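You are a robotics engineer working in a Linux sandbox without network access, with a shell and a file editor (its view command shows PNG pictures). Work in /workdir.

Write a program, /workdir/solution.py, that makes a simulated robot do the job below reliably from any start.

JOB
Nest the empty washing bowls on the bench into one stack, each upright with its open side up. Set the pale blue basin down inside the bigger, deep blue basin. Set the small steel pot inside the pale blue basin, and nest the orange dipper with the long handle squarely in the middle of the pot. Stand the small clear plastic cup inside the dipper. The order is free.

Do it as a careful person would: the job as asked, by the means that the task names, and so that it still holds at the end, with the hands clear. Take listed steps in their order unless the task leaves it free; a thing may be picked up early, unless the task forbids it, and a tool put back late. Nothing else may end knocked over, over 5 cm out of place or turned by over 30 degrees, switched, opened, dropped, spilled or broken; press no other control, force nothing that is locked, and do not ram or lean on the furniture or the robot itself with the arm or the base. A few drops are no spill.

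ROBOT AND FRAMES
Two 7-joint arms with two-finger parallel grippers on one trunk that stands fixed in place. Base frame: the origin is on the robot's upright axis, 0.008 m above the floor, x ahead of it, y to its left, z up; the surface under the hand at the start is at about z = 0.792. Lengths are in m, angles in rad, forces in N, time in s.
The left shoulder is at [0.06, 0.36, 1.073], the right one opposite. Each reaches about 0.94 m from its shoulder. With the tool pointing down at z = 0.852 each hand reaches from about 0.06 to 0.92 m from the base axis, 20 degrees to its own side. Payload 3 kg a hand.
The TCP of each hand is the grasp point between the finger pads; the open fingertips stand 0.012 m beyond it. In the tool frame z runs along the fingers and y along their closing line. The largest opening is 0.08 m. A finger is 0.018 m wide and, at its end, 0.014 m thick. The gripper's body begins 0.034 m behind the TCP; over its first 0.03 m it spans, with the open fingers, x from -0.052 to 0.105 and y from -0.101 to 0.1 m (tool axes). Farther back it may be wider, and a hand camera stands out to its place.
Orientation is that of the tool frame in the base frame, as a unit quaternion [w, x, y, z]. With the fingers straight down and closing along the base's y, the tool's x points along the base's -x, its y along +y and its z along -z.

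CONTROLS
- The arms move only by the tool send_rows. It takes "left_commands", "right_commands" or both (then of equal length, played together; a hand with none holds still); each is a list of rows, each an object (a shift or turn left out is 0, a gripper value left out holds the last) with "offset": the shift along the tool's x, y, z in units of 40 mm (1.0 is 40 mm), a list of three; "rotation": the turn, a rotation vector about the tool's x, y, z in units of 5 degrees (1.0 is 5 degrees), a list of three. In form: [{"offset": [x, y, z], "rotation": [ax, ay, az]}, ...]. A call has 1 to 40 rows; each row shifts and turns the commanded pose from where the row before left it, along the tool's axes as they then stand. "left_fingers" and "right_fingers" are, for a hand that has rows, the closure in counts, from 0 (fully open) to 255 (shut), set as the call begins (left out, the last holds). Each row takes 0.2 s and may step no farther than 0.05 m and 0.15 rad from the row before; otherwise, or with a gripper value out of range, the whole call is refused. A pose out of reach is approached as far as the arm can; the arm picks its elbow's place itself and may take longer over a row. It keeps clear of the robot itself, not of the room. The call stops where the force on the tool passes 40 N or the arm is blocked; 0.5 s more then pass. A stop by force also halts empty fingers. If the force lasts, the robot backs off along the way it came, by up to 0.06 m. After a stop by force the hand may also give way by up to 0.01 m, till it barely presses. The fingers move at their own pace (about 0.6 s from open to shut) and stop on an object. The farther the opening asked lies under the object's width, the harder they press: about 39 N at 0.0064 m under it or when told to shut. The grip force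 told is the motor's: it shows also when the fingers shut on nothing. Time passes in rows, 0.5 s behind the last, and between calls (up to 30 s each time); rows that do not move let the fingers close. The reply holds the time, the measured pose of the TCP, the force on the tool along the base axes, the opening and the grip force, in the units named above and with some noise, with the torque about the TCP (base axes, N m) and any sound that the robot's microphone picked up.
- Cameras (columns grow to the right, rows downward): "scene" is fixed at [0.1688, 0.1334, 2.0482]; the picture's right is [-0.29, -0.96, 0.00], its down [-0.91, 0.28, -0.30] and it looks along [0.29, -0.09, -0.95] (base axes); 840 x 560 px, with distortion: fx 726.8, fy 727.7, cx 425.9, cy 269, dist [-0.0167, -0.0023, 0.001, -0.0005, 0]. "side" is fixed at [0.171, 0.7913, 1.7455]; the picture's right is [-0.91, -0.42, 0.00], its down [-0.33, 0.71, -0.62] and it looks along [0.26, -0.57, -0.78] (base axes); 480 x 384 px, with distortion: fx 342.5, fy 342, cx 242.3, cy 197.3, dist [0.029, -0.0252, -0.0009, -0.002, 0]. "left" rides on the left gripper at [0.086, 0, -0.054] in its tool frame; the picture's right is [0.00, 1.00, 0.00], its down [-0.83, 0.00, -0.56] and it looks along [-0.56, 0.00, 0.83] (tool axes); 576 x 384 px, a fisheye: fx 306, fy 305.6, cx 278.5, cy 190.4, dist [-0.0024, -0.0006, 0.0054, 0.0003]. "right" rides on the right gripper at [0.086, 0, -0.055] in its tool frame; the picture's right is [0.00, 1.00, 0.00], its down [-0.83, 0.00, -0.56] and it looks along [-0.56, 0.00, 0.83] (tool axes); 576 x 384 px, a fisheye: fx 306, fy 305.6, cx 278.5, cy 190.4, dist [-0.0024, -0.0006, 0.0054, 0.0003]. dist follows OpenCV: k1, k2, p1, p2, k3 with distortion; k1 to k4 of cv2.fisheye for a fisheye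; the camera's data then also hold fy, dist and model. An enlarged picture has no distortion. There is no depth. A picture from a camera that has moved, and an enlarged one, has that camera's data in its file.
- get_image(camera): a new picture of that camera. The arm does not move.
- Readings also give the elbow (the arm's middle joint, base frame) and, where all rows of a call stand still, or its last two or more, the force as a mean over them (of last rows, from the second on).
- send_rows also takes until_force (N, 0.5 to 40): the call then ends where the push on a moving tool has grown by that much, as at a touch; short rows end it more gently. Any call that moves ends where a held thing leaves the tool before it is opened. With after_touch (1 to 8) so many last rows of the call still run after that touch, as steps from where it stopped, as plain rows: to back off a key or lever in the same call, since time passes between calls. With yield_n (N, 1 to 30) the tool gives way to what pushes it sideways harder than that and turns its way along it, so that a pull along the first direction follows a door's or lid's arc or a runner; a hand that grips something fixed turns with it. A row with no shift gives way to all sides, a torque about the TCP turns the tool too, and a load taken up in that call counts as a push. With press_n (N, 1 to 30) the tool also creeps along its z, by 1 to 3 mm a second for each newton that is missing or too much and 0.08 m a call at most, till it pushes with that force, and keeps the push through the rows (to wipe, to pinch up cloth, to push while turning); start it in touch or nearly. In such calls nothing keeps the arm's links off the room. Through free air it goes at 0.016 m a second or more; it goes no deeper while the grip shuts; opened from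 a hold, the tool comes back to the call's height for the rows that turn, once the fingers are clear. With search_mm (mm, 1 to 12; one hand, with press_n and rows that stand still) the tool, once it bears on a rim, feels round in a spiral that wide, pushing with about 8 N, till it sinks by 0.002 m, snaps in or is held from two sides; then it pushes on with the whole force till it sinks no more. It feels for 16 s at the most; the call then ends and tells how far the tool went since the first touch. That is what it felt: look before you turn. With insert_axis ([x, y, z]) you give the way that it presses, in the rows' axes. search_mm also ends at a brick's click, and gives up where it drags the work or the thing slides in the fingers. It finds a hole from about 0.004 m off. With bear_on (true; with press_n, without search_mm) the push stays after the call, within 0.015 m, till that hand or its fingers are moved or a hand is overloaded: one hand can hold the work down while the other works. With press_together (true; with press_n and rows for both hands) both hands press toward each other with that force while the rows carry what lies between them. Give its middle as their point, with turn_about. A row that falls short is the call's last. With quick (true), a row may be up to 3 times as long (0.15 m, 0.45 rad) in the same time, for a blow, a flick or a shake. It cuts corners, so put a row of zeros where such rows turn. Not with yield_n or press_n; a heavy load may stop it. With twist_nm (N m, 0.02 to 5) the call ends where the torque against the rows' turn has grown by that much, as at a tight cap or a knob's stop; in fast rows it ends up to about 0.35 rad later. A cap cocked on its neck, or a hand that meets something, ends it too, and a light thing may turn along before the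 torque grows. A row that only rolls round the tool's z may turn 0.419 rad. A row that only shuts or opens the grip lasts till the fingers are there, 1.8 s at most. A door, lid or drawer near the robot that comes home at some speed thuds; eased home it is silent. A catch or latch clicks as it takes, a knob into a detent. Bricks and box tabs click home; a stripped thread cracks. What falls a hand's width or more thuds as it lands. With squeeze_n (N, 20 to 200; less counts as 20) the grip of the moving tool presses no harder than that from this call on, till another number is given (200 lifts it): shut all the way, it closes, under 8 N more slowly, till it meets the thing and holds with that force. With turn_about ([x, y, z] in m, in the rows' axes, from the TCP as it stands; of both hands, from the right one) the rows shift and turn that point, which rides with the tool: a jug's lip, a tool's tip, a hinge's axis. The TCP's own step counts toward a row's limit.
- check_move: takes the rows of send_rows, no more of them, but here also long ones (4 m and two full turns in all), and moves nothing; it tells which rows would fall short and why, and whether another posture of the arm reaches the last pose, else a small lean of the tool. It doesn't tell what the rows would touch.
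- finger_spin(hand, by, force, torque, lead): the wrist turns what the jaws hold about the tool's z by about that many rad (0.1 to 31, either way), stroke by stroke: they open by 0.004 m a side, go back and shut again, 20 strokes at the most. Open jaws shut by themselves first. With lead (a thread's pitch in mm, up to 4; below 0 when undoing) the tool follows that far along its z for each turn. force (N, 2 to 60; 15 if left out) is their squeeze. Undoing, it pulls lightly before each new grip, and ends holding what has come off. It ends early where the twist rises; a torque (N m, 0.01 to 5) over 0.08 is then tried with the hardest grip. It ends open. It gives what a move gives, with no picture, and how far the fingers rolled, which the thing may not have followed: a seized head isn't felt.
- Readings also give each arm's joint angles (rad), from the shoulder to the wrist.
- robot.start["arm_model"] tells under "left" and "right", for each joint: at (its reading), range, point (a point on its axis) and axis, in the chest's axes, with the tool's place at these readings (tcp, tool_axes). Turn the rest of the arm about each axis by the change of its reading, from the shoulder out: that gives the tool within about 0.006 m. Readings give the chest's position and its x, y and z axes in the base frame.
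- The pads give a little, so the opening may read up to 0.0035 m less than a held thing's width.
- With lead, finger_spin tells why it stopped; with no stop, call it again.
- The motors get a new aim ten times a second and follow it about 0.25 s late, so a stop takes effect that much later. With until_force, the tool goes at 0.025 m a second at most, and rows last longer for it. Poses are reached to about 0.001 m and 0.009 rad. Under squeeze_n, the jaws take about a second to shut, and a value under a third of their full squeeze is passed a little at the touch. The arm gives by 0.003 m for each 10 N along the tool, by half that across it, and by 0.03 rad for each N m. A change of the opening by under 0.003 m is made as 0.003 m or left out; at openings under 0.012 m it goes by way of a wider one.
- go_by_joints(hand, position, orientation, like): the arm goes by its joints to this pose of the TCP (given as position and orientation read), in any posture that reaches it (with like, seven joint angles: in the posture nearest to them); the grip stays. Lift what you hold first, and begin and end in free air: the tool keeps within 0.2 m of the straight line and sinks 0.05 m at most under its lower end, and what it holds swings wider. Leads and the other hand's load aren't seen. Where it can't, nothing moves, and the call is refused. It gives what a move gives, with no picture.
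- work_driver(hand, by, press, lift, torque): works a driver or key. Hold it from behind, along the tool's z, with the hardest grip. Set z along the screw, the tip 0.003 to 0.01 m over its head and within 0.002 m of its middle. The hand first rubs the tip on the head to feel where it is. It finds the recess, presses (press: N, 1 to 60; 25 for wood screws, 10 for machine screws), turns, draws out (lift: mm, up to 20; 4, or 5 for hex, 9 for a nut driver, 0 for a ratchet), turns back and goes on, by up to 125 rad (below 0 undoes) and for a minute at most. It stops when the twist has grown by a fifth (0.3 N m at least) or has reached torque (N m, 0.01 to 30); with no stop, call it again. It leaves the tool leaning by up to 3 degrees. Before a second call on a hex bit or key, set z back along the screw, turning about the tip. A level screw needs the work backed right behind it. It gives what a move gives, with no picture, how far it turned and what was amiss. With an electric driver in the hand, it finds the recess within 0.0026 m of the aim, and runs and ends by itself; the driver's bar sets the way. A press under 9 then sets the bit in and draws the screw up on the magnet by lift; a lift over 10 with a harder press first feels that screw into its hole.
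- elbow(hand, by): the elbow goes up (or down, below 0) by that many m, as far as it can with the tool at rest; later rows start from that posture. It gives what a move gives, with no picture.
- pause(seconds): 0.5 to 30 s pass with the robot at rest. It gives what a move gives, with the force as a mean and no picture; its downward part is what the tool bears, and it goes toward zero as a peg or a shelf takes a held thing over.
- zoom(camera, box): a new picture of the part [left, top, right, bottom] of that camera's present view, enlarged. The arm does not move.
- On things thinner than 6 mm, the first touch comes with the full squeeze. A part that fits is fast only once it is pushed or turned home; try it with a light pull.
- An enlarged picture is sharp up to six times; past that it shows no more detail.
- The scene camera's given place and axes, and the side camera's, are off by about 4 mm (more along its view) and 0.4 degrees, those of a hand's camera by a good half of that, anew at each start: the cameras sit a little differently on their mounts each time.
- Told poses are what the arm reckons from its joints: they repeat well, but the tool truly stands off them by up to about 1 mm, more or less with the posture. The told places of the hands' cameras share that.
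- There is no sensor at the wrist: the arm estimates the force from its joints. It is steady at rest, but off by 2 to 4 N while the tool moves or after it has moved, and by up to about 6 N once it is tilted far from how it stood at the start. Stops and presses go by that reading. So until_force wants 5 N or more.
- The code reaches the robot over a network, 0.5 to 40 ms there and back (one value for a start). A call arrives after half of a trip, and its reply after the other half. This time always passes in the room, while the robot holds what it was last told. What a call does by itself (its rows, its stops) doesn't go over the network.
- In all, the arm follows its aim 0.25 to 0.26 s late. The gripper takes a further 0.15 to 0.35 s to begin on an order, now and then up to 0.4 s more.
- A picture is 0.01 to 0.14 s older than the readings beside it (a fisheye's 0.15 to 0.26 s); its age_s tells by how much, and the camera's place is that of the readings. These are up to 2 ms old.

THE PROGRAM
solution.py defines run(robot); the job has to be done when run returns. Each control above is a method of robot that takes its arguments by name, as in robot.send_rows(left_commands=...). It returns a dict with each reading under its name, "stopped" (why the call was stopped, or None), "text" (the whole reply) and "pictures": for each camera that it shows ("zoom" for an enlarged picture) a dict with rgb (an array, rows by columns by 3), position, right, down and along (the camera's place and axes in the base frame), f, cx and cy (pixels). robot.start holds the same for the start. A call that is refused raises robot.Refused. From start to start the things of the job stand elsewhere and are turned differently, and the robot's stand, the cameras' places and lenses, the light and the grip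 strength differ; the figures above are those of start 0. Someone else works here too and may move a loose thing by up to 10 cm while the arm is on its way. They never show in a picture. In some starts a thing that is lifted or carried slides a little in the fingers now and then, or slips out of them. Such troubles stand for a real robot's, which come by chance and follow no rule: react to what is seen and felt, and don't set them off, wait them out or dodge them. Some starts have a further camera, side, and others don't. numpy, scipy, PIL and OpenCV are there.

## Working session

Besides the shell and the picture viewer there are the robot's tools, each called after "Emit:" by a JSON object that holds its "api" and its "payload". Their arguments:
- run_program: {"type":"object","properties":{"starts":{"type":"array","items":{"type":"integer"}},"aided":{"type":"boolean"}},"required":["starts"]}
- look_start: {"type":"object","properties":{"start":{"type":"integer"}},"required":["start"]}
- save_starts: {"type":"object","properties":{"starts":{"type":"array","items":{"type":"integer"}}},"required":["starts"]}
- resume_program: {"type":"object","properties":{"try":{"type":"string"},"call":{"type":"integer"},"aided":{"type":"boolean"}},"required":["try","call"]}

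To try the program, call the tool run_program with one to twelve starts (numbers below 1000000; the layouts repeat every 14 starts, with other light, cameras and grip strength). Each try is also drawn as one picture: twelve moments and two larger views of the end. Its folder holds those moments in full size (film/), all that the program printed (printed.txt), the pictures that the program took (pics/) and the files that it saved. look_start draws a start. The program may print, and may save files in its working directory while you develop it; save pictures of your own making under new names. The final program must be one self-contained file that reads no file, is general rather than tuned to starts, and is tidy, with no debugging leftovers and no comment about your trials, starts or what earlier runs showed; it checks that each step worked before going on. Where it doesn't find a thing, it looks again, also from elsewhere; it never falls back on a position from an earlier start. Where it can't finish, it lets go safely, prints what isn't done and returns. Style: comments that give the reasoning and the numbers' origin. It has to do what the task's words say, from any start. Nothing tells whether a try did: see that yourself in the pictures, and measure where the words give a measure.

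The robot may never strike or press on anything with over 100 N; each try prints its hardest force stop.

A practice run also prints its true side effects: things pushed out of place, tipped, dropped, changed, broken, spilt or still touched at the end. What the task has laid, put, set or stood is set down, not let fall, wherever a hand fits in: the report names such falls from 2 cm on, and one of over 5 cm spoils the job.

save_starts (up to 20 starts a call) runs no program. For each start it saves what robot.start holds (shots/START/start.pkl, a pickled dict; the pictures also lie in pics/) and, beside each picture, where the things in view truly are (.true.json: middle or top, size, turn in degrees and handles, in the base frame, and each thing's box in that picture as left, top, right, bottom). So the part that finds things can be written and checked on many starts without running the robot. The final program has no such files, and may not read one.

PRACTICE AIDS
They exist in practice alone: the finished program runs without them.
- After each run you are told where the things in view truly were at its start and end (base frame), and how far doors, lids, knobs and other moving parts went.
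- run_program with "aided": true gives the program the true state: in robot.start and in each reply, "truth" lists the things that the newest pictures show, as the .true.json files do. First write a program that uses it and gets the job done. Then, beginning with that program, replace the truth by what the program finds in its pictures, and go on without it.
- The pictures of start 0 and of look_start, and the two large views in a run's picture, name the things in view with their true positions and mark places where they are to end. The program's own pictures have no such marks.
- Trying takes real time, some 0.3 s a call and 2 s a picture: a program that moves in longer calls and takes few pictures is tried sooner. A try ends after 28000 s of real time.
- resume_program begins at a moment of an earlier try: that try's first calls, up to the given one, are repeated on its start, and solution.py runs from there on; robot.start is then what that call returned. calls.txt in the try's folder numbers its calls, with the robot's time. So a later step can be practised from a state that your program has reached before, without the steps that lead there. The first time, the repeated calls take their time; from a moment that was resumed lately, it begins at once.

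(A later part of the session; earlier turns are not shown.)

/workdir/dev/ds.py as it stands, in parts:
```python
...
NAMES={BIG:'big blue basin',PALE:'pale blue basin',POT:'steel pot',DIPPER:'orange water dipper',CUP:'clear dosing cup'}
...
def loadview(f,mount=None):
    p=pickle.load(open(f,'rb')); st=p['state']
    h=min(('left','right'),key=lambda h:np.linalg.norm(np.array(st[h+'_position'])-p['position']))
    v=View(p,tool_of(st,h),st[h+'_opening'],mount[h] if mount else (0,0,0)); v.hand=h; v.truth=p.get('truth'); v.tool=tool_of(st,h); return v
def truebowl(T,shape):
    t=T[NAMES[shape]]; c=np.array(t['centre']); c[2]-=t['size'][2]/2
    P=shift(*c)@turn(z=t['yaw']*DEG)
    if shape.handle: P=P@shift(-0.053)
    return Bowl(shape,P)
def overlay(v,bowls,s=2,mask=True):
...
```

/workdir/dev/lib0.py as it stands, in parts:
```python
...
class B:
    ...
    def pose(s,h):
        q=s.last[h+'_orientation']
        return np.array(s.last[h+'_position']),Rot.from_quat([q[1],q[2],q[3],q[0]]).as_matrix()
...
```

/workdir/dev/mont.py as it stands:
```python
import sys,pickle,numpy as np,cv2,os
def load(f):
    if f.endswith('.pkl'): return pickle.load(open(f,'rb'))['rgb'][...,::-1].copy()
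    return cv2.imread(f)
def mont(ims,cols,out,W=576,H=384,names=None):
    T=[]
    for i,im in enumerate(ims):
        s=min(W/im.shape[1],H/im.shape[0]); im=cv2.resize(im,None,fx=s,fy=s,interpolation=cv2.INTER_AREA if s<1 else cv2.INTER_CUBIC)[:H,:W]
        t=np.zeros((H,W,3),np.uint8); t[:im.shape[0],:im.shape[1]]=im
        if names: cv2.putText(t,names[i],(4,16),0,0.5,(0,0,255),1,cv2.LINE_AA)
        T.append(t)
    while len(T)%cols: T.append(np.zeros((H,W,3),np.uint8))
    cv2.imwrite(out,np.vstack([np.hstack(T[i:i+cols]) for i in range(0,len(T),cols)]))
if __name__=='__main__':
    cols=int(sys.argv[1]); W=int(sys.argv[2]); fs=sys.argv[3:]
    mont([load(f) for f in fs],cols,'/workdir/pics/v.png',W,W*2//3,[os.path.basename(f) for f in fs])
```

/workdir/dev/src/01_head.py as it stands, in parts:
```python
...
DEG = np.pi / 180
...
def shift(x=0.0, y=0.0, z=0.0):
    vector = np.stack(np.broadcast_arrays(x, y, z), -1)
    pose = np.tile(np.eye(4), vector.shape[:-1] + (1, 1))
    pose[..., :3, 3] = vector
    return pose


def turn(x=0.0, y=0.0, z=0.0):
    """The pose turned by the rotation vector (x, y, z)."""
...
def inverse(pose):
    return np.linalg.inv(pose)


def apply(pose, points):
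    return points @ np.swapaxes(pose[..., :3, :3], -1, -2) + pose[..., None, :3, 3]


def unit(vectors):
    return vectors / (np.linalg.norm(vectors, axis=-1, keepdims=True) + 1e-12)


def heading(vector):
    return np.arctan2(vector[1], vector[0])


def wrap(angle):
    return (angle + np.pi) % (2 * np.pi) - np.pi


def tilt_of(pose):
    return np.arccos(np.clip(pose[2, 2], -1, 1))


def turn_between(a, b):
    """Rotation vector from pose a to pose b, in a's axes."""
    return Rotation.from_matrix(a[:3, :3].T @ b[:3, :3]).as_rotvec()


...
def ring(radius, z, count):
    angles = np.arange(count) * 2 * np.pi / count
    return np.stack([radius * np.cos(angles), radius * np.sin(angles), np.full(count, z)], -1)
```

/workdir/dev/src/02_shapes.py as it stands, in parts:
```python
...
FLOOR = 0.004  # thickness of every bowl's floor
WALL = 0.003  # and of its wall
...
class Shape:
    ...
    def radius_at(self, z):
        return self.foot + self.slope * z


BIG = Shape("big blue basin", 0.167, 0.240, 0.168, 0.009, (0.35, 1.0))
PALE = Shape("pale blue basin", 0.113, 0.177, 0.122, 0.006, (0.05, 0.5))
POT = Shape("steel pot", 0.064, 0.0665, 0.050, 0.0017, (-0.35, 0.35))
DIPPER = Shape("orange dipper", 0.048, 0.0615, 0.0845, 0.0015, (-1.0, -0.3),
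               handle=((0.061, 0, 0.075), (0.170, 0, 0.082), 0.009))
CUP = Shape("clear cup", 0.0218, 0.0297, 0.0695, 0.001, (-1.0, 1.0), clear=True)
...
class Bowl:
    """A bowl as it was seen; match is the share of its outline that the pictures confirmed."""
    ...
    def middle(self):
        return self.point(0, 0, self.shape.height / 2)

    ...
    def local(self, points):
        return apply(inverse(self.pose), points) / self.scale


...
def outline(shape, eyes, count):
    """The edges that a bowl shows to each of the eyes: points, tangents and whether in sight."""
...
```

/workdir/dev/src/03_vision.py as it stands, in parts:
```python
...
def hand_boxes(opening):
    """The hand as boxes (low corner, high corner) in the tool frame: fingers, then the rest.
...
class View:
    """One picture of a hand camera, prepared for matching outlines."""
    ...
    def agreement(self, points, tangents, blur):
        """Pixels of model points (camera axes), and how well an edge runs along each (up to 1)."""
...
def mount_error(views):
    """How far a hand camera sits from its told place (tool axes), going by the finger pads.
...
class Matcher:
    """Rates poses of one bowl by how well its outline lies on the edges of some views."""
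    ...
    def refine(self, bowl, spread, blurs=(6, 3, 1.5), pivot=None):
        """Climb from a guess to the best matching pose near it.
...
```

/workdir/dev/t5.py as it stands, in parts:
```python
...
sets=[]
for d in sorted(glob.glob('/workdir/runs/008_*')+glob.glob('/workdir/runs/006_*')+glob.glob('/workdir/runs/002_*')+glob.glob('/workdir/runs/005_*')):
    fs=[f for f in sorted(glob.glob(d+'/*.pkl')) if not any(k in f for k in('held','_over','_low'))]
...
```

View /workdir/pics/v.png

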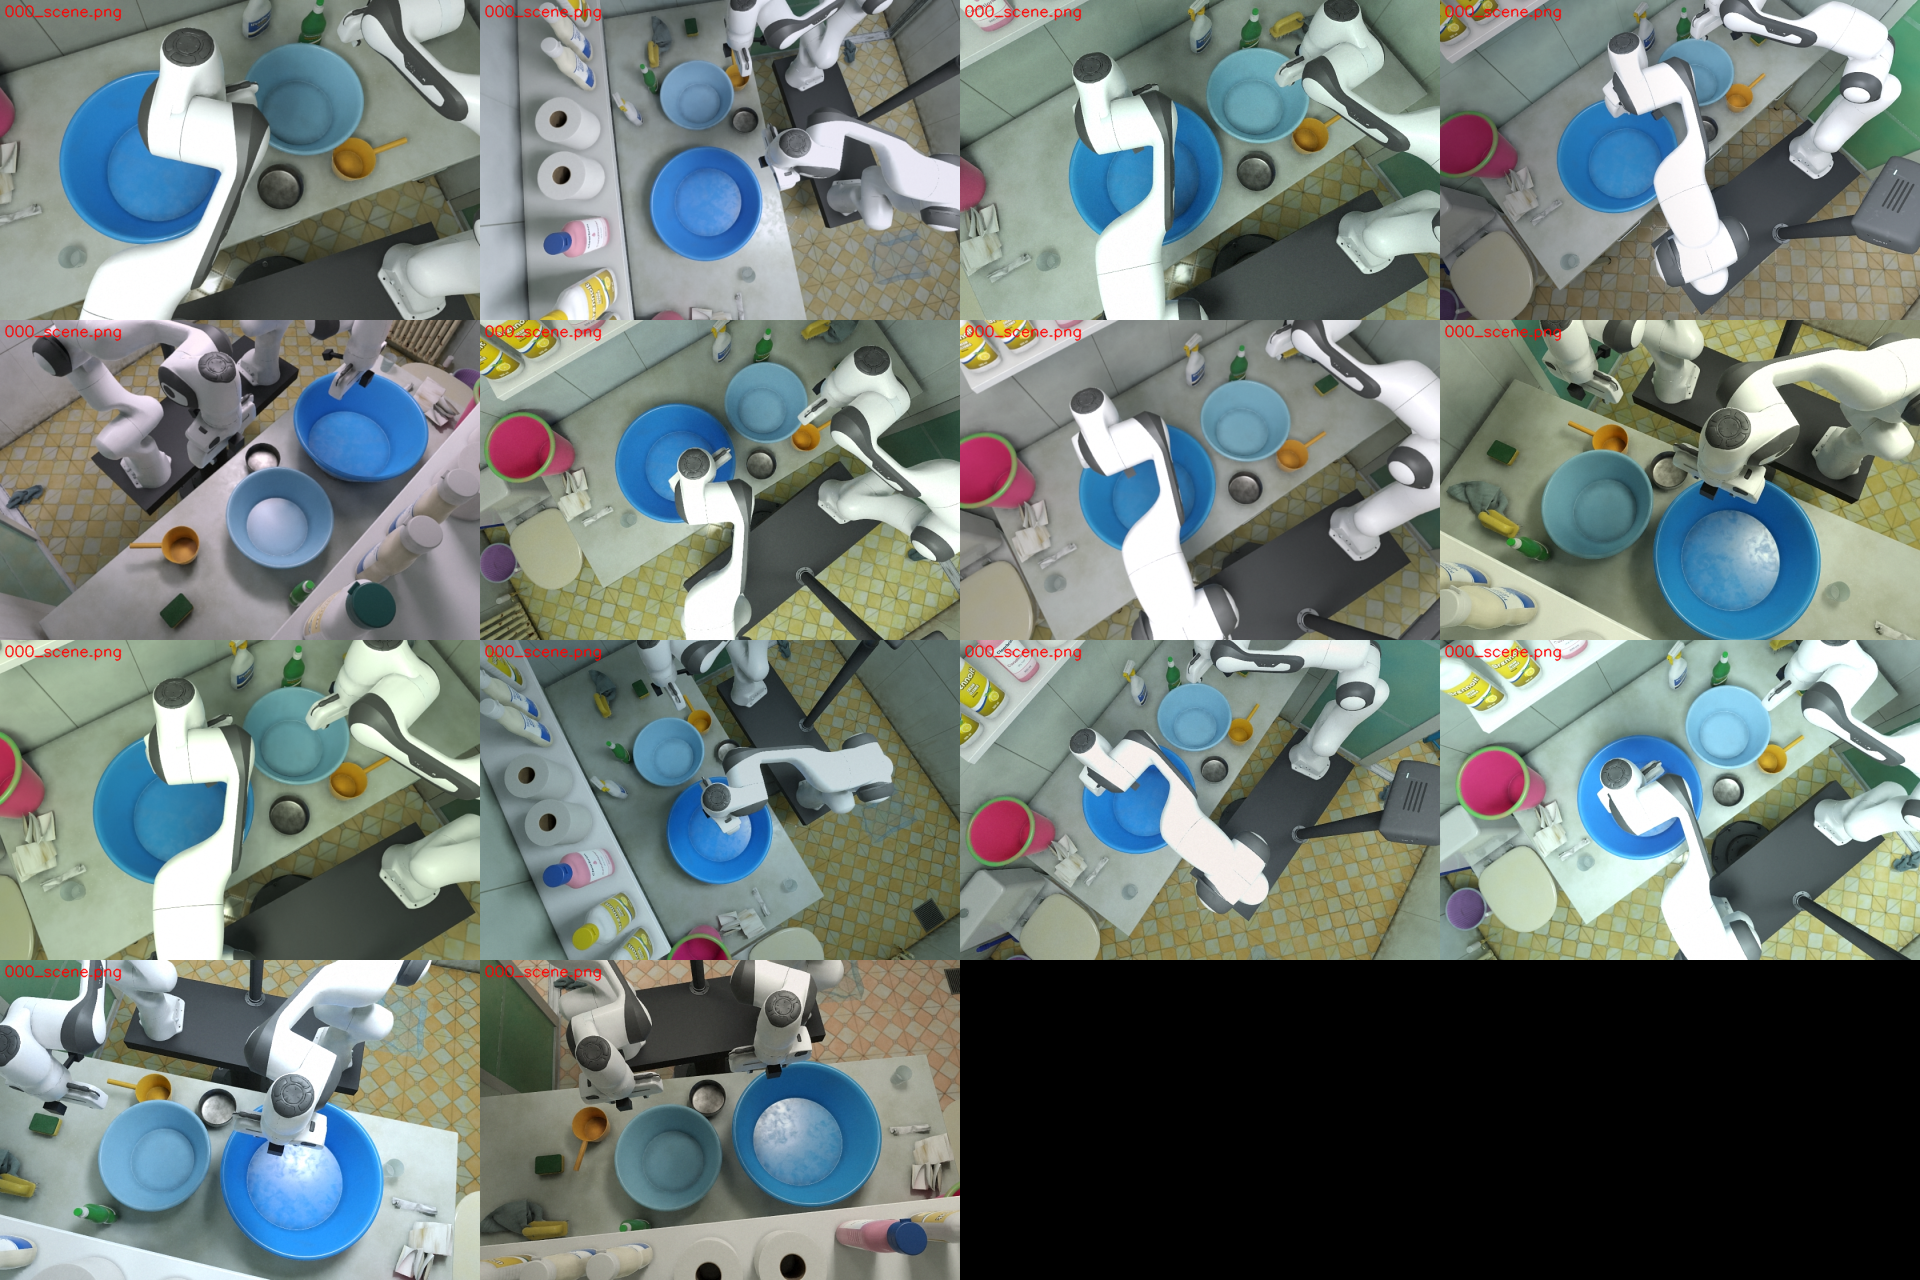

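```bash
cd /workdir/dev && cat >> ds.py <<'E'

def centre_of(b,T):
    t=T[NAMES[b.shape]]; return apply(b.pose,np.array([[0.053 if b.shape.handle else 0,0,t['size'][2]/2]]))[0]
def cerr(b,T):
    t=T[NAMES[b.shape]]
    return f"{b.shape.name[:6]} err {np.round((centre_of(b,T)-t['centre'])*1000,1)} tilt {tilt_of(b.pose)/DEG:.1f}/{t['tilt']} s {b.scale:.3f} m {b.match:.2f}"
E
cat > t6.py <<'E'
from ds import *
ims=[]
G={'pale':(PALE,29,False,.169,.109),'pot':(POT,9,True,.067,.045),'dipper':(DIPPER,8,True,.0605,.079)}
for d in ['006_start2','006_start4','006_start6','006_start12']:
    d='/workdir/runs/'+d
    fs=sorted(glob.glob(d+'/*.pkl')); V=[loadview(f) for f in fs if 'hover' in f or 'after' in f]
    M={h:mount_error([v for v in V if v.hand==h]) for h in('left','right')}
    for n,(sh,lean,flip,r,z) in G.items():
        v=loadview(f'{d}/{n}_held.pkl',M)
        g=turn(z=30*DEG if sh.handle else 0)@shift(r,0,z)@turn(y=lean*DEG)@turn(z=np.pi/2 if flip else -np.pi/2)@turn(y=np.pi)
        b=Bowl(sh,v.tool@inverse(g)); t0=time.time()
        r=Matcher(sh,[v]).refine(b,np.array([.003,.003,.003,.06,.06,.06,0]),pivot=v.tool[:3,3])
        print(d[-7:],'held',cerr(b,v.truth),'->',cerr(r,v.truth),round(time.time()-t0,2))
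        if d.endswith('t2'): ims.append(overlay(v,[r]))
    for n in('pot','dipper','cup'):
        v=loadview(f'{d}/{n}_after.pkl',M); tb=[truebowl(v.truth,s) for s in ORDER]; out=[]
        for b in tb[:{'pot':3,'dipper':4,'cup':5}[n]]:
            r=Matcher(b.shape,[v],[o for o in tb if o is not b]).refine(replace(b,pose=shift(.004,-.004)@b.pose),np.array([.006,.006,0,0,0,.05 if b.shape.handle else 0,0]))
            print('   after',n,cerr(r,v.truth)); out.append(r)
        if d.endswith('t2'): ims.append(overlay(v,out))
mont(ims,3,'/workdir/pics/v.png',660,440)
E
python t6.py
```

```text
_start2 held pale b err [  3.4 -11.5   5.6] tilt 0.5/1 s 1.000 m 0.00 -> pale b err [ 0.1 -0.1  0.7] tilt 2.5/1 s 1.000 m 0.58 0.08
_start2 held steel  err [0.3 5.1 1.2] tilt 0.6/2 s 1.000 m 0.00 -> steel  err [-1.1  3.8 -0.4] tilt 0.8/2 s 1.000 m 0.60 0.08
_start2 held orange err [ 0.7  0.6 -0.6] tilt 0.6/3 s 1.000 m 0.00 -> orange err [-1.2  2.1  0.2] tilt 4.4/3 s 1.000 m 0.56 0.1
   after pot big bl err [-12.4   2.9   0. ] tilt 0.0/0 s 1.000 m 0.32
   after pot pale b err [-2.2 -1.1  0. ] tilt 0.0/0 s 1.000 m 0.68
   after pot steel  err [-3.6 -0.4  0. ] tilt 0.0/0 s 1.000 m 0.69
   after dipper big bl err [-13.6  -3.3   0. ] tilt 0.0/0 s 1.000 m 0.38
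   after dipper pale b err [-5.2 -1.8  0. ] tilt 0.0/0 s 1.000 m 0.54
   after dipper steel  err [10.6 10.   0. ] tilt 0.0/0 s 1.000 m 0.52
   after dipper orange err [-2.4 -1.   0. ] tilt 0.0/0 s 1.000 m 0.73
   after cup big bl err [-10.   -3.5   0. ] tilt 0.0/0 s 1.000 m 0.39
   after cup pale b err [-2.7 -1.1  0. ] tilt 0.0/0 s 1.000 m 0.62
   after cup steel  err [-4.6 11.9  0. ] tilt 0.0/0 s 1.000 m 0.39
   after cup orange err [-1.6 -0.4  0. ] tilt 0.0/0 s 1.000 m 0.62
   after cup clear  err [-1.9 -0.5  0. ] tilt 0.0/0 s 1.000 m 0.77
_start4 held pale b err [ 6.7  3.5 -4.8] tilt 0.5/2 s 1.000 m 0.00 -> pale b err [ 7.   2.1 -0.7] tilt 3.1/2 s 1.000 m 0.61 0.08
_start4 held steel  err [ 0.5  3.2 -0.8] tilt 0.4/0 s 1.000 m 0.00 -> steel  err [0.7 0.7 1.8] tilt 1.8/0 s 1.000 m 0.56 0.08
_start4 held orange err [0.2 1.4 0.2] tilt 0.5/3 s 1.000 m 0.00 -> orange err [1.1 0.7 0.7] tilt 3.4/3 s 1.000 m 0.57 0.1
   after pot big bl err [-12.8   8.7   0. ] tilt 0.0/0 s 1.000 m 0.34
   after pot pale b err [0.3 0.2 0. ] tilt 0.0/0 s 1.000 m 0.67
   after pot steel  err [-1.1 -0.2  0. ] tilt 0.0/0 s 1.000 m 0.69
   after dipper big bl err [-5.1 -0.1  0. ] tilt 0.0/0 s 1.000 m 0.40
   after dipper pale b err [2.2 1.5 0. ] tilt 0.0/0 s 1.000 m 0.60
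   after dipper steel  err [11.6 15.3  0. ] tilt 0.0/0 s 1.000 m 0.50
   after dipper orange err [2.7 1.9 0. ] tilt 0.0/0 s 1.000 m 0.78
   after cup big bl err [-2.1 -6.   0. ] tilt 0.0/0 s 1.000 m 0.25
   after cup pale b err [-2.4 -1.3  0. ] tilt 0.0/0 s 1.000 m 0.54
   after cup steel  err [ 7.4 12.   0. ] tilt 0.0/0 s 1.000 m 0.42
   after cup orange err [-0.8 -0.6  0. ] tilt 0.0/0 s 1.000 m 0.65
   after cup clear  err [-1.9 -1.4  0. ] tilt 0.0/0 s 1.000 m 0.77
_start6 held pale b err [  1.4 -11.1  -0.4] tilt 0.9/2 s 1.000 m 0.00 -> pale b err [-0.5  0.5  2.2] tilt 2.8/2 s 1.000 m 0.60 0.09
_start6 held steel  err [1.8 5.1 0.8] tilt 0.5/2 s 1.000 m 0.00 -> steel  err [-0.9  4.6 -1.7] tilt 1.3/2 s 1.000 m 0.59 0.09
_start6 held orange err [ 0.7  0.5 -0.3] tilt 0.7/3 s 1.000 m 0.00 -> orange err [-0.   1.3  0.1] tilt 4.2/3 s 1.000 m 0.56 0.1
   after pot big bl err [-0.3 -0.7  0. ] tilt 0.0/0 s 1.000 m 0.29
   after pot pale b err [ 0.  -2.1  0. ] tilt 0.0/0 s 1.000 m 0.69
   after pot steel  err [-0.9 -1.3  0. ] tilt 0.0/0 s 1.000 m 0.69
   after dipper big bl err [-10.1  -4.9   0. ] tilt 0.0/0 s 1.000 m 0.33
   after dipper pale b err [-1.5 -2.8  0. ] tilt 0.0/0 s 1.000 m 0.56
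   after dipper steel  err [10.7 13.9  0. ] tilt 0.0/0 s 1.000 m 0.46
   after dipper orange err [-0.1 -1.2  0. ] tilt 0.0/0 s 1.000 m 0.74
   after cup big bl err [-13.8  -3.5   0. ] tilt 0.0/0 s 1.000 m 0.34
   after cup pale b err [-3.2 -0.9  0. ] tilt 0.0/0 s 1.000 m 0.56
   after cup steel  err [13.1 13.1  0. ] tilt 0.0/0 s 1.000 m 0.42
   after cup orange err [-0.9  0.2  0. ] tilt 0.0/0 s 1.000 m 0.67
   after cup clear  err [-2.3 -0.8  0. ] tilt 0.0/0 s 1.000 m 0.77
start12 held pale b err [ -2. -18.  -1.] tilt 0.4/4 s 1.000 m 0.00 -> pale b err [-0.8 -0.6  1.9] tilt 4.0/4 s 1.000 m 0.59 0.09
start12 held steel  err [ 3.3  4.3 -1.7] tilt 0.2/1 s 1.000 m 0.00 -> steel  err [-0.5  1.7 -0.2] tilt 2.9/1 s 1.000 m 0.54 0.09
start12 held orange err [-0.2  0.1 -0.3] tilt 0.5/3 s 1.000 m 0.00 -> orange err [-0.8  0.9  0.6] tilt 3.4/3 s 1.000 m 0.56 0.1
   after pot big bl err [-11.8   7.8   0. ] tilt 0.0/0 s 1.000 m 0.34
   after pot pale b err [-0.5  0.1  0. ] tilt 0.0/0 s 1.000 m 0.68
   after pot steel  err [-1.3  0.2  0. ] tilt 0.0/0 s 1.000 m 0.69
   after dipper big bl err [-10.1  -9.4   0. ] tilt 0.0/0 s 1.000 m 0.16
   after dipper pale b err [3.1 1.2 0. ] tilt 0.0/0 s 1.000 m 0.44
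   after dipper steel  err [ 4.5 16.5  0. ] tilt 0.0/0 s 1.000 m 0.40
   after dipper orange err [-1.5 -0.1  0. ] tilt 0.0/0 s 1.000 m 0.71
   after cup big bl err [-4.5 -1.   0. ] tilt 0.0/0 s 1.000 m 0.50
   after cup pale b err [-3.5 -2.3  0. ] tilt 0.0/0 s 1.000 m 0.54
   after cup steel  err [-1.  11.7  0. ] tilt 0.0/0 s 1.000 m 0.45
   after cup orange err [-1.  -0.7  0. ] tilt 0.0/0 s 1.000 m 0.74
   after cup clear  err [ 10.  -15.1   0. ] tilt 0.0/0 s 1.000 m 0.23
```

View /workdir/pics/v.png

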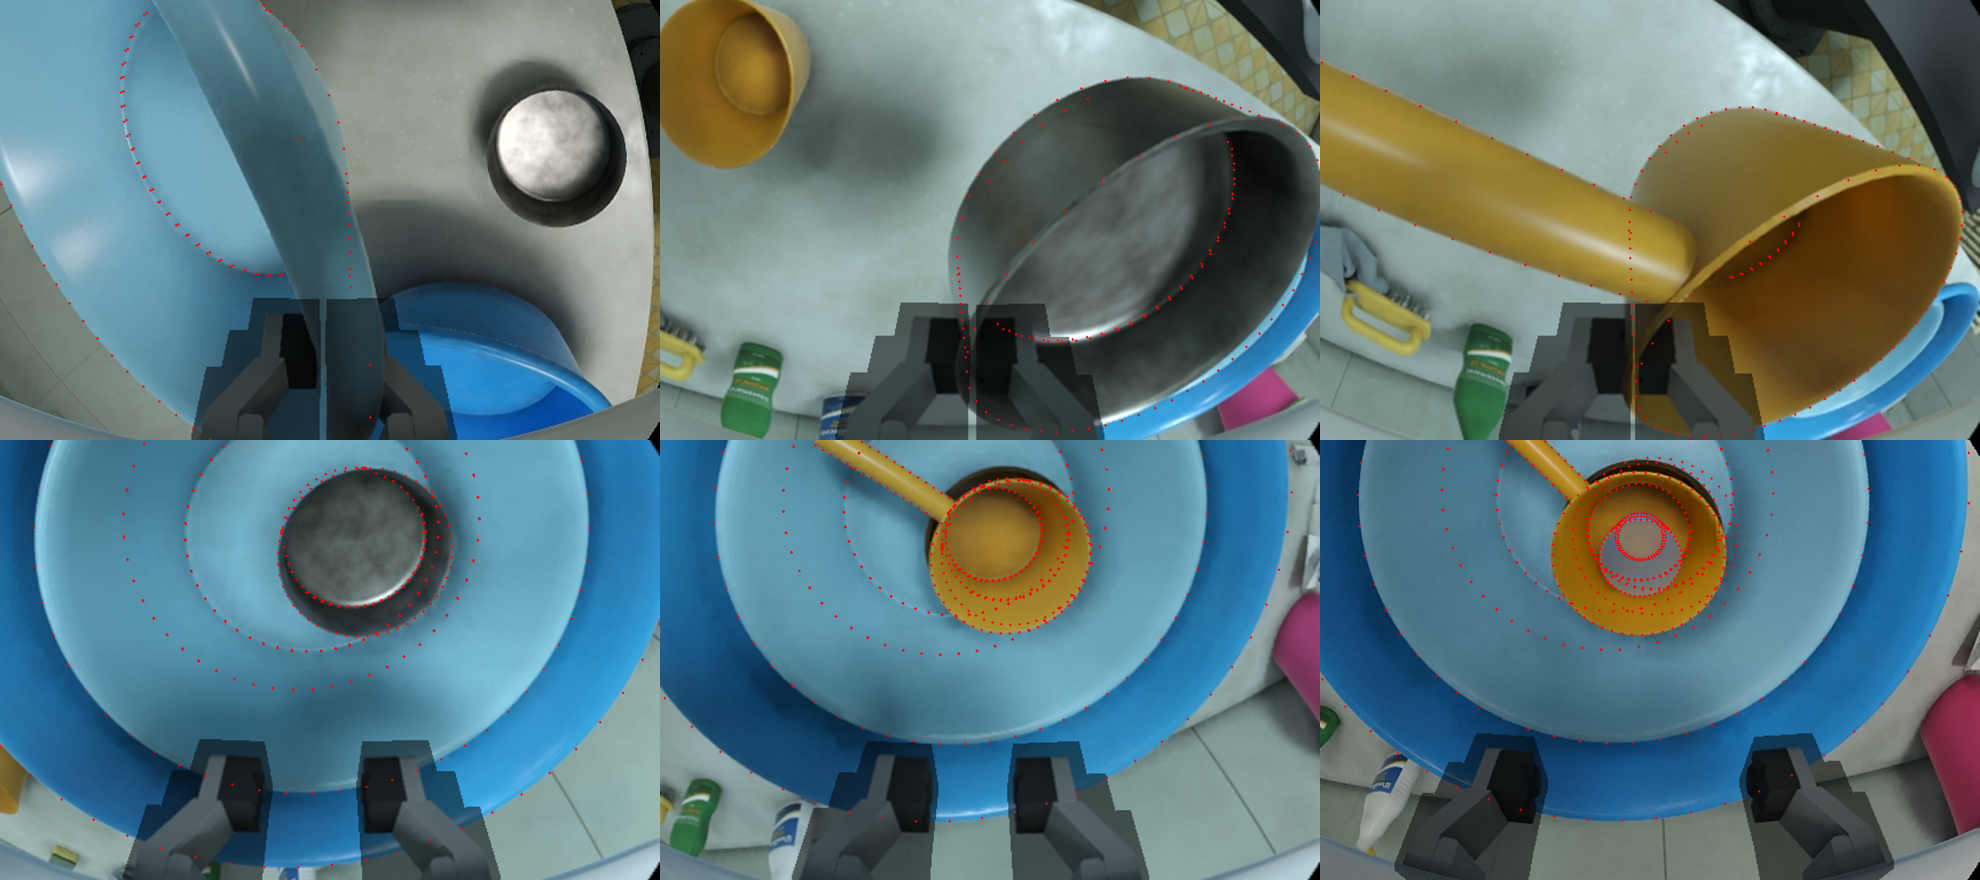

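```bash
cd /workdir/dev && cat > t7.py <<'E'
from ds import *
sets=[]
for d in sorted(glob.glob('/workdir/runs/008_*')+glob.glob('/workdir/runs/006_*')+glob.glob('/workdir/runs/002_*')+glob.glob('/workdir/runs/005_*')):
    fs=[f for f in sorted(glob.glob(d+'/*.pkl')) if not any(k in f for k in('held','_over','_low'))]
    fs=[f for f in fs if pickle.load(open(f,'rb')).get('model')=='fisheye']
    V=[loadview(f) for f in fs]
    M={h:mount_error([v for v in V if v.hand==h]) if any(v.hand==h for v in V) else None for h in('left','right')}
    sets+= [loadview(f,M) for f in fs]
for sh in (BIG,PALE):
    n=200; offs=np.arange(-10,6.1,1); S=np.zeros((12,len(offs))); N=np.zeros(12)
    for v in sets:
        T=v.truth
        if not all(k in T for k in NAMES.values()): continue
        if any(T[k]['tilt']>0 for k in NAMES.values()): continue
        b=truebowl(T,sh)
        if np.linalg.norm(b.middle-v.eye)>0.6: continue
        sight=v.sight([truebowl(T,s) for s in ORDER if s is not sh])
        P,Tn,vis=outline(sh,b.local(v.eye[None]),n); P,Tn,vis=P[0,:n],Tn[0,:n],vis[0,:n]
        e=b.local(v.eye[None])[0]; nrm=-unit(np.cross(Tn,P-e))
        ang=np.degrees(np.arctan2(nrm[:,2],(nrm*unit(P*[1,1,0])).sum(1))); k=np.clip((ang+90)//15,0,11).astype(int)
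        for j,o in enumerate(offs):
            W=(apply(b.pose,P+nrm*o/1000)-v.eye)@v.axes.T
            u,w,a=v.agreement(W[None],(Tn@b.pose[:3,:3].T@v.axes.T)[None],1.0)
            ok=vis&(np.linalg.norm(W,axis=1)<cv2.remap(sight,u,w,cv2.INTER_NEAREST)[0]+.012)
            np.add.at(S[:,j],k,a[0]*ok); np.add.at(N,k,ok/len(offs))
    print(sh.name)
    for k in range(12):
        s=S[k]/(N[k]+1e-9); print(f'  {k*15-82.5:6.1f} n={N[k]:5.0f} best {offs[s.argmax()]:5.1f} ',' '.join(f'{int(x*100):3d}' for x in s))
E
python t7.py
```

```text
big blue basin
   -82.5 n=   13 best  -1.0    0  -1  -1   0   4  10  17  23  25  26  19  14  12   7   7  14  15
   -67.5 n=   26 best   2.0   33  28  32  42  48  44  23   6   7  29  56  69  72  51  51  37  18
   -52.5 n=   89 best   2.0   30  39  43  36  32  35  38  36  30  27  39  57  61  56  51  41  24
   -37.5 n=   98 best   1.0   39  34  29  31  35  40  41  36  31  34  45  50  40  26  15   9   8
   -22.5 n=  475 best   1.0   34  33  34  33  27  21  17  18  27  44  62  70  60  40  21   8   4
    -7.5 n=  442 best   0.0   22  20  19  21  22  19  16  20  35  56  71  67  45  22   8   1   0
     7.5 n=  506 best   0.0   29  26  21  19  19  17  17  29  50  67  69  55  34  17   8   4   1
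    22.5 n=  546 best  -1.0   34  29  22  16  14  16  22  36  55  68  66  50  28  14   7   4   2
    37.5 n=  688 best  -2.0   49  42  34  30  31  37  47  58  64  61  51  36  21  11   4   1   0
    52.5 n=  633 best  -3.0   36  29  23  22  27  37  49  57  55  46  33  22  15  11  10  11  12
    67.5 n= 1097 best  -4.0   33  32  32  35  41  49  55  53  43  30  19  13  10   8   6   5   4
    82.5 n=  118 best  -4.0   34  35  37  41  50  59  63  60  49  39  31  24  16   9   3   0   0
pale blue basin
   -82.5 n=    5 best   1.0   76  38   4   1   6   9   4   1   4  30  76  79  40  15  27  34  36
   -67.5 n=   63 best -10.0   55  47  35  27  17   8  13  21  26  37  53  51  28  14  17  22  25
   -52.5 n=   59 best   0.0   24  23  23  30  36  35  33  32  32  41  54  51  29   6   0   2   4
   -37.5 n=  188 best   1.0   25  24  23  30  29  18  15  19  28  31  40  41  30  22  18  10   9
   -22.5 n=  525 best   0.0   27  23  18  15  15  19  24  29  34  42  51  47  35  27  19  13  10
    -7.5 n=  872 best   0.0   32  23  17  14  14  18  25  35  46  58  61  50  28  12   3   0   0
     7.5 n=  599 best   0.0   43  36  25  16  12  12  18  31  47  62  65  52  33  17   6   1  -1
    22.5 n=  878 best   0.0   34  37  37  34  33  32  34  41  50  58  58  49  34  21  10   3   0
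    37.5 n= 1548 best  -1.0   37  40  40  36  32  29  30  37  49  61  60  47  31  17  10   8   8
    52.5 n= 1868 best  -1.0   31  31  29  29  30  32  38  46  56  59  52  39  26  18  13  11  12
    67.5 n=  295 best  -1.0   32  35  36  36  38  40  45  53  59  60  57  49  41  31  23  17  15
    82.5 n=  695 best   0.0   20  19  21  23  25  26  30  37  46  52  53  47  36  23  11   2  -1
```

```bash
cd /workdir/dev && python - <<'E'
s=open('src/02_shapes.py').read()
s=s.replace('0.167, 0.240, 0.168, 0.009','0.167, 0.240, 0.165, 0.0085').replace('0.113, 0.177, 0.122, 0.006','0.113, 0.177, 0.1215, 0.006')
open('src/02_shapes.py','w').write(s.rstrip('\n')+'\n\n\n')
s=open('src/01_head.py').read()
s=s.replace('''    return np.arctan2(vector[1], vector[0])''','''    return np.arctan2(vector[..., 1], vector[..., 0])''')
s=s.rstrip('\n')+'''


DOWN = turn(y=np.pi)  # the tool with its fingers straight down and its camera toward the robot


'''
open('src/01_head.py','w').write(s)
E
cat > src/04_arm.py <<'E'
# ---------------------------------------------------------------------------------------------
# Moving
# ---------------------------------------------------------------------------------------------

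# Lengths of a 0.2 s row. Even a blind hit at the near pace stays far under 100 N.
FREE_PACE, NEAR_PACE, TOUCH_PACE = 0.035, 0.014, 0.004
TOUCH = 6  # N; the arm's estimate of the force wanders by up to 4 N while it moves


class Setback(Exception):
    """A step did not go as planned, so the state of the work has to be looked at again."""


class Arm:
    """One arm with its gripper and its camera."""

    def __init__(self, robot, side):
        self.robot, self.side = robot, side
        start = robot.start
        self.shoulder = np.add(start["chest position"],
                               np.dot(start["arm_model"][side]["point"][0], start["chest axes"]))
        self.outward = np.sign(self.shoulder[1])
        self.mount_error = np.zeros(3)
        self._read(start)

    def _read(self, reply):
        w, x, y, z = reply[self.side + "_orientation"]
        self.pose = (shift(*reply[self.side + "_position"])
                     @ turn(*Rotation.from_quat([x, y, z, w]).as_rotvec()))
        self.opening = reply[self.side + "_opening"]

    def _posture(self, poses):
        """The distance from shoulder to wrist, and the last joint's angle from mid-range.

        By the arm's model the wrist lies 0.207 m behind the TCP and 0.088 m off the tool's axis,
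        and the hand is mounted 45 degrees off the middle of the last joint's range.
        """
        shoulder = apply(inverse(poses), self.shoulder[None])[..., 0, :]
        x, y, z = np.moveaxis(shoulder, -1, 0)
        return (np.hypot(np.hypot(x, y) - 0.088, z + 0.207),
                wrap(heading(shoulder) + self.outward * 45 * DEG))

    def strain(self, poses):
        """A cost that is about 0 for easy poses and infinite for those out of reach.

        The straight arm spans 0.72 m, and the last joint turns 164 degrees either way.
        """
        span, twist = self._posture(poses)
        cost = (np.maximum(np.abs(span - 0.5) - 0.12, 0) / 0.06) ** 2 + (twist / (130 * DEG)) ** 4
        return np.where((span < 0.712) & (np.abs(twist) < 150 * DEG), cost, np.inf)

    def _line(self, start, end, pace, turn_pace):
        """Poses along a straight line; the hand turns the way round that its last joint allows."""
        whole = end[:3, :3] @ start[:3, :3].T
        yaw = np.arctan2(whole[1, 0] - whole[0, 1], whole[0, 0] + whole[1, 1])
        if abs(yaw) > 20 * DEG:
            before, after = (self._posture(pose)[1] + heading(pose[:3, 3] - self.shoulder)
                             for pose in (start, end))
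            yaw = after - before + wrap(yaw - (after - before))
        lean = turn_between(turn(z=yaw) @ start, end)
        count = 1 + int(max(np.linalg.norm(end[:3, 3] - start[:3, 3]) / pace,
                            (abs(yaw) + np.linalg.norm(lean)) / turn_pace))
        shares = np.arange(1, count + 1) / count
        poses = turn(z=yaw * shares) @ start @ turn(*np.outer(lean, shares))
        poses[:, :3, 3] = start[:3, 3] + np.outer(shares, end[:3, 3] - start[:3, 3])
        return list(poses)

    def _rows(self, waypoints, pace, turn_pace):
        poses = [self.pose]
        for waypoint in waypoints:
            poses += self._line(poses[-1], waypoint, pace, turn_pace)
        return [{"offset": ((inverse(a) @ b)[:3, 3] / 0.04).tolist(),
                 "rotation": (turn_between(a, b) / (5 * DEG)).tolist()}
                for a, b in zip(poses, poses[1:])]

    def _send(self, rows, **options):
        """Play rows, 40 to a call; gives the reason if the robot stopped them."""
        for first in range(0, len(rows), 40):
            reply = self.robot.send_rows(**{self.side + "_commands": rows[first:first + 40]},
                                         **options)
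            self._read(reply)
            if reply["stopped"]:
                return reply["stopped"]
        return None

    def reaches(self, *waypoints):
        rows = self._rows(waypoints, 0.3, 1.0)
        try:
            reply = self.robot.check_move(**{self.side + "_commands": rows})
        except self.robot.Refused:
            return False
        return "fall short" not in reply["text"]

    def move(self, *waypoints, pace=FREE_PACE):
        stopped = self._send(self._rows(waypoints, pace, min(0.14, 10 * pace)))
        if stopped or np.linalg.norm(self.pose[:3, 3] - waypoints[-1][:3, 3]) > 0.012:
            raise Setback(f"the {self.side} hand did not arrive: {stopped or 'it fell short'}")

    def feel(self, *waypoints):
        """Move slowly; gives whether a touch ended the move."""
        stopped = self._send(self._rows(waypoints, TOUCH_PACE, 0.04), until_force=TOUCH)
        if stopped and "as was asked" not in stopped:
            raise Setback(f"the {self.side} hand was stopped: {stopped}")
        return bool(stopped)

    def set_jaws(self, opening, squeeze=200):
        # Four still rows and the call's last 0.5 s cover the gripper's delay and its stroke.
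        self._send([{}] * 4, squeeze_n=squeeze,
                   **{self.side + "_fingers": round(255 * (1 - opening / 0.08))})

    def look(self):
        picture = self.robot.get_image(camera=self.side)["pictures"][self.side]
        return View(picture, self.pose, self.opening, self.mount_error)


E
cat > src/05_plan.py <<'E'
# ---------------------------------------------------------------------------------------------
# Planning
# ---------------------------------------------------------------------------------------------

@dataclass(frozen=True)
class Handling:
    """How a bowl is taken and set into the one beneath it."""
    depth: float  # of the pinch under the rim: the pads lie flat on the wall, clear of the lip
    gap: float  # opening of the jaws before and after; the bowl beneath leaves no room for more
    squeeze: float  # N; 200 is the full grip, 20 the lightest
    tolerance: float  # how far it may end from the middle of the bowl beneath
    tip: float = 0.0  # it is lowered with the pinched side raised, to make room for the hand
    aside: float = 0.0  # or this far off the middle, to make room for the outer finger


HANDLING = {
    PALE: Handling(0.014, 0.044, 200, 0.035, tip=15 * DEG, aside=-0.003),
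    POT: Handling(0.015, 0.030, 200, 0.050, tip=4 * DEG),
    DIPPER: Handling(0.015, 0.026, 200, 0.006),
    CUP: Handling(0.011, 0.018, 20, 0.020, aside=0.010),
}

# The dipper's handle reaches 0.02 m farther than the pale basin's wall allows at its height, so
# the dipper can stand squarely in the pot only if the pot stands off the basin's middle.
POT_OFFSET = 0.026

YAWS = turn(z=np.arange(0, 360, 15) * DEG)


def hand_frame(opening):
    """Points every 5 mm along the edges of the hand's boxes."""
    points = []
    for box in sum(hand_boxes(opening), []):
        corners = np.array(list(itertools.product(*zip(*box))))
        for a, b in itertools.combinations(corners, 2):
            if np.count_nonzero(a != b) == 1:
                points.append(np.linspace(a, b, 2 + int(np.linalg.norm(b - a) / 0.005)))
    return np.concatenate(points)


def bowl_frame(bowl):
    """Points on a bowl's outside, in its own frame."""
    shape = bowl.shape
    points = [ring(shape.radius_at(z) + WALL / 2, z, 72) for z in np.linspace(0, shape.height, 5)]
    points.append(ring(shape.rim + shape.lip, shape.height, 72))
    if shape.handle:
        root, tip, radius = shape.handle
        points += [middle + ring(radius, 0, 8)[:, ::-1] for middle in np.linspace(root, tip, 20)]
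    return bowl.scale * np.concatenate(points)


def distance_to(bowl, points):
    shape = bowl.shape
    local = bowl.local(points)
    radius, z = np.hypot(local[..., 0], local[..., 1]), local[..., 2]
    nearest = np.clip((z + (radius - shape.foot) * shape.slope) / (1 + shape.slope ** 2),
                      0, shape.height)
    distances = [np.hypot(radius - shape.radius_at(nearest), z - nearest) - WALL / 2,
                 np.hypot(np.maximum(radius - shape.foot, 0), z - FLOOR / 2) - FLOOR / 2,
                 np.hypot(radius - shape.rim, z - shape.height) - 1.5 * shape.lip]
    if shape.handle:
        root, tip, thickness = shape.handle
        along = np.subtract(tip, root)
        share = np.clip((local - root) @ along / (along @ along), 0, 1)
        distances.append(np.linalg.norm(local - root - share[..., None] * along, axis=-1) - thickness)
    return bowl.scale * np.min(distances, axis=0)


def room(poses, frame, bowls, bench=-np.inf):
    """For each pose of a frame of points: the least distance to the bowls and the bench."""
    # Many of the planner's choices share a pose, since the bowls are round.
    distinct, index = np.unique(poses.reshape(-1, 16).round(5), axis=0, return_inverse=True)
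    least = []
    for first in range(0, len(distinct), 100):
        points = apply(distinct[first:first + 100].reshape(-1, 4, 4), frame)
        gaps = [points[..., 2] - bench] + [distance_to(bowl, points) for bowl in bowls]
        least.append(np.min(gaps, axis=(0, 2)))
    return np.concatenate(least)[index].reshape(poses.shape[:-2])


def tightness(gaps):
    """A cost for passing things closely; under 3 mm the cameras' error could mean a touch."""
    return np.where(gaps > 0.003, (np.maximum(0.02 - gaps, 0) / 0.008) ** 2, np.inf)


@dataclass(frozen=True, eq=False)
class Grips:
    """Ways to take a bowl, as tool poses in its frame."""
    picks: np.ndarray  # while the jaws shut
    holds: np.ndarray  # once it hangs in them
    costs: np.ndarray
    gap: float


def combinations_of(*degrees):
    return (np.ravel(values) * DEG for values in np.meshgrid(*degrees))


def pinches(bowl):
    """Grips on the wall, with one finger inside and one outside.

    Pitching the hand about its closing line lengthens the reach or gets at a fallen bowl. Rolling
    it inward gets it past a neighbour; the bowl then swings into line as it is lifted.
    """
    shape, how = bowl.shape, HANDLING[bowl.shape]
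    around, side, pitch, roll = combinations_of(range(0, 360, 15), (-90, 90), range(-45, 46, 15),
                                                (0, 12, 24))
    z = shape.height - how.depth
    wall = (turn(z=around) @ shift(bowl.scale * shape.radius_at(z), 0, bowl.scale * z)
            @ turn(y=np.arctan(shape.slope)))
    jaws = turn(z=side) @ DOWN @ turn(y=pitch)
    return Grips(wall @ turn(y=-roll) @ jaws, wall @ jaws,
                 (np.abs(pitch) + 2 * roll) / (8 * DEG), how.gap)


def tipped(bowl, holds, tip, aside):
    """Tool poses, in the frame of the bowl's goal, that hold it tipped onto its far foot edge."""
    toward_hand = turn(z=heading(holds[..., :3, 3]))
    foot = bowl.scale * bowl.shape.foot
    return (toward_hand @ shift(-aside - foot) @ turn(y=-tip) @ shift(foot)
            @ inverse(toward_hand) @ holds)


E
grep -n "left the\|short" ../runs/*/log.txt | cut -c1-700 | head -8; cat ../runs/007_start8/log.txt | grep -n -i -B3 -A12 "left the" | cut -c1-200 | head -60
```

```text
../runs/006_start8/log.txt:40: r [ 0.409 -0.135  1.052] err [-0.1 -0.3  0.3] 0.3 F [0.6, 0.5, 0.3] T [0.02, -0.07, -0.04] op 0.0 26.5 stopped in row 11 (right hand): the held thing left the tool; the commanded pose is now the measured one {'heard': 'thud', 'stopped in row 11 (right hand)': 'the held thing left the tool; the commanded pose is now the measured one'} t 44.1
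../runs/006_start9/log.txt:42: r [0.493 0.111 1.055] err [ -85.4 -156.4    1.3] 23.5 F [1.9, 0.0, -0.2] T [-0.23, 0.28, 0.09] op 0.0 27.1 stopped in row 10 (right hand): the held thing left the tool; the commanded pose is now the measured one {'heard': 'thud', 'stops so far': '1, the hardest at 50 N', 'stopped in row 10 (right hand)': 'the held thing left the tool; the commanded pose is now the measured one'} t 48.1
../runs/008_start101/log.txt:5:{'stopped': None, 'text': "left hand would fall short: row 2 (row 2: the arm would meet the robot's body; short by 0.269 m and 0.698 rad; no clear posture reaches the last pose from here)", 'left hand would fall short': "row 2 (row 2: the arm would meet the robot's body; short by 0.269 m and 0.698 rad; no clear posture reaches the last pose from here)", 'truth': [{'name': 'pale blue basin', 'centre': [0.65, -0.141, 0.856], 'size': [0.371, 0.371, 0.131], 'yaw': -86.0, 'tilt': 0, 'foot_top_z': [0.79, 0.922]}, {'name': 'big blue basin', 'centre': [0.526, 0.369, 0.879], 'size': [0.505, 0.505, 0.178], 'yaw': -1.0, 'tilt': 0, 'foot_top_z': [0.79, 0.968]}, {'name': 's
../runs/008_start102/log.txt:5:{'stopped': None, 'text': "left hand would fall short: row 2 (row 2: the arm would meet the robot's body; short by 0.284 m and 0.75 rad; no clear posture reaches the last pose from here)", 'left hand would fall short': "row 2 (row 2: the arm would meet the robot's body; short by 0.284 m and 0.75 rad; no clear posture reaches the last pose from here)", 'truth': [{'name': 'pale blue basin', 'centre': [0.597, -0.215, 0.858], 'size': [0.371, 0.371, 0.131], 'yaw': -94.0, 'tilt': 0, 'foot_top_z': [0.792, 0.924]}, {'name': 'big blue basin', 'centre': [0.597, 0.256, 0.881], 'size': [0.505, 0.505, 0.178], 'yaw': -94.0, 'tilt': 0, 'foot_top_z': [0.792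, 0.97]}, {'name': '
../runs/008_start103/log.txt:5:{'stopped': None, 'text': "left hand would fall short: row 2 (row 2: the arm would meet the robot's body; short by 0.294 m and 0.768 rad; no clear posture reaches the last pose from here; it does with the tool turned by [-0.192, 0.471, 0.087] rad about the base axes)", 'left hand would fall short': "row 2 (row 2: the arm would meet the robot's body; short by 0.294 m and 0.768 rad; no clear posture reaches the last pose from here; it does with the tool turned by [-0.192, 0.471, 0.087] rad about the base axes)", 'truth': [{'name': 'pale blue basin', 'centre': [0.593, -0.323, 0.874], 'size': [0.371, 0.371, 0.131], 'yaw': -96.0, 'tilt': 0, 'foot_top_z': [0.808, 0.9
../runs/008_start106/log.txt:5:{'stopped': None, 'text': "left hand would fall short: row 2 (row 2: the arm would meet the robot's body; short by 0.275 m and 0.716 rad; no clear posture reaches the last pose from here)", 'left hand would fall short': "row 2 (row 2: the arm would meet the robot's body; short by 0.275 m and 0.716 rad; no clear posture reaches the last pose from here)", 'truth': [{'name': 'pale blue basin', 'centre': [0.61, -0.215, 0.862], 'size': [0.371, 0.371, 0.131], 'yaw': -88.0, 'tilt': 0, 'foot_top_z': [0.796, 0.928]}, {'name': 'big blue basin', 'centre': [0.567, 0.254, 0.885], 'size': [0.505, 0.505, 0.178], 'yaw': -88.0, 'tilt': 0, 'foot_top_z': [0.796, 0.974]}, {'name':
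../runs/008_start107/log.txt:5:{'stopped': None, 'text': "left hand would fall short: row 2 (row 2: the arm would meet the robot's body; short by 0.269 m and 0.698 rad; no clear posture reaches the last pose from here)", 'left hand would fall short': "row 2 (row 2: the arm would meet the robot's body; short by 0.269 m and 0.698 rad; no clear posture reaches the last pose from here)", 'truth': [{'name': 'pale blue basin', 'centre': [0.609, -0.208, 0.865], 'size': [0.371, 0.371, 0.131], 'yaw': -91.0, 'tilt': 0, 'foot_top_z': [0.799, 0.93]}, {'name': 'big blue basin', 'centre': [0.587, 0.262, 0.888], 'size': [0.505, 0.505, 0.178], 'yaw': -91.0, 'tilt': 0, 'foot_top_z': [0.799, 0.977]}, {'name':
../runs/008_start109/log.txt:5:{'stopped': None, 'text': "left hand would fall short: row 2 (row 2: the arm would meet the robot's body; short by 0.27 m and 0.716 rad; no clear posture reaches the last pose from here)", 'left hand would fall short': "row 2 (row 2: the arm would meet the robot's body; short by 0.27 m and 0.716 rad; no clear posture reaches the last pose from here)", 'truth': [{'name': 'pale blue basin', 'centre': [0.656, -0.189, 0.864], 'size': [0.371, 0.371, 0.131], 'yaw': -92.0, 'tilt': 0, 'foot_top_z': [0.798, 0.93]}, {'name': 'big blue basin', 'centre': [0.643, 0.282, 0.887], 'size': [0.505, 0.505, 0.178], 'yaw': -92.0, 'tilt': 0, 'foot_top_z': [0.798, 0.976]}, {'name': '
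```

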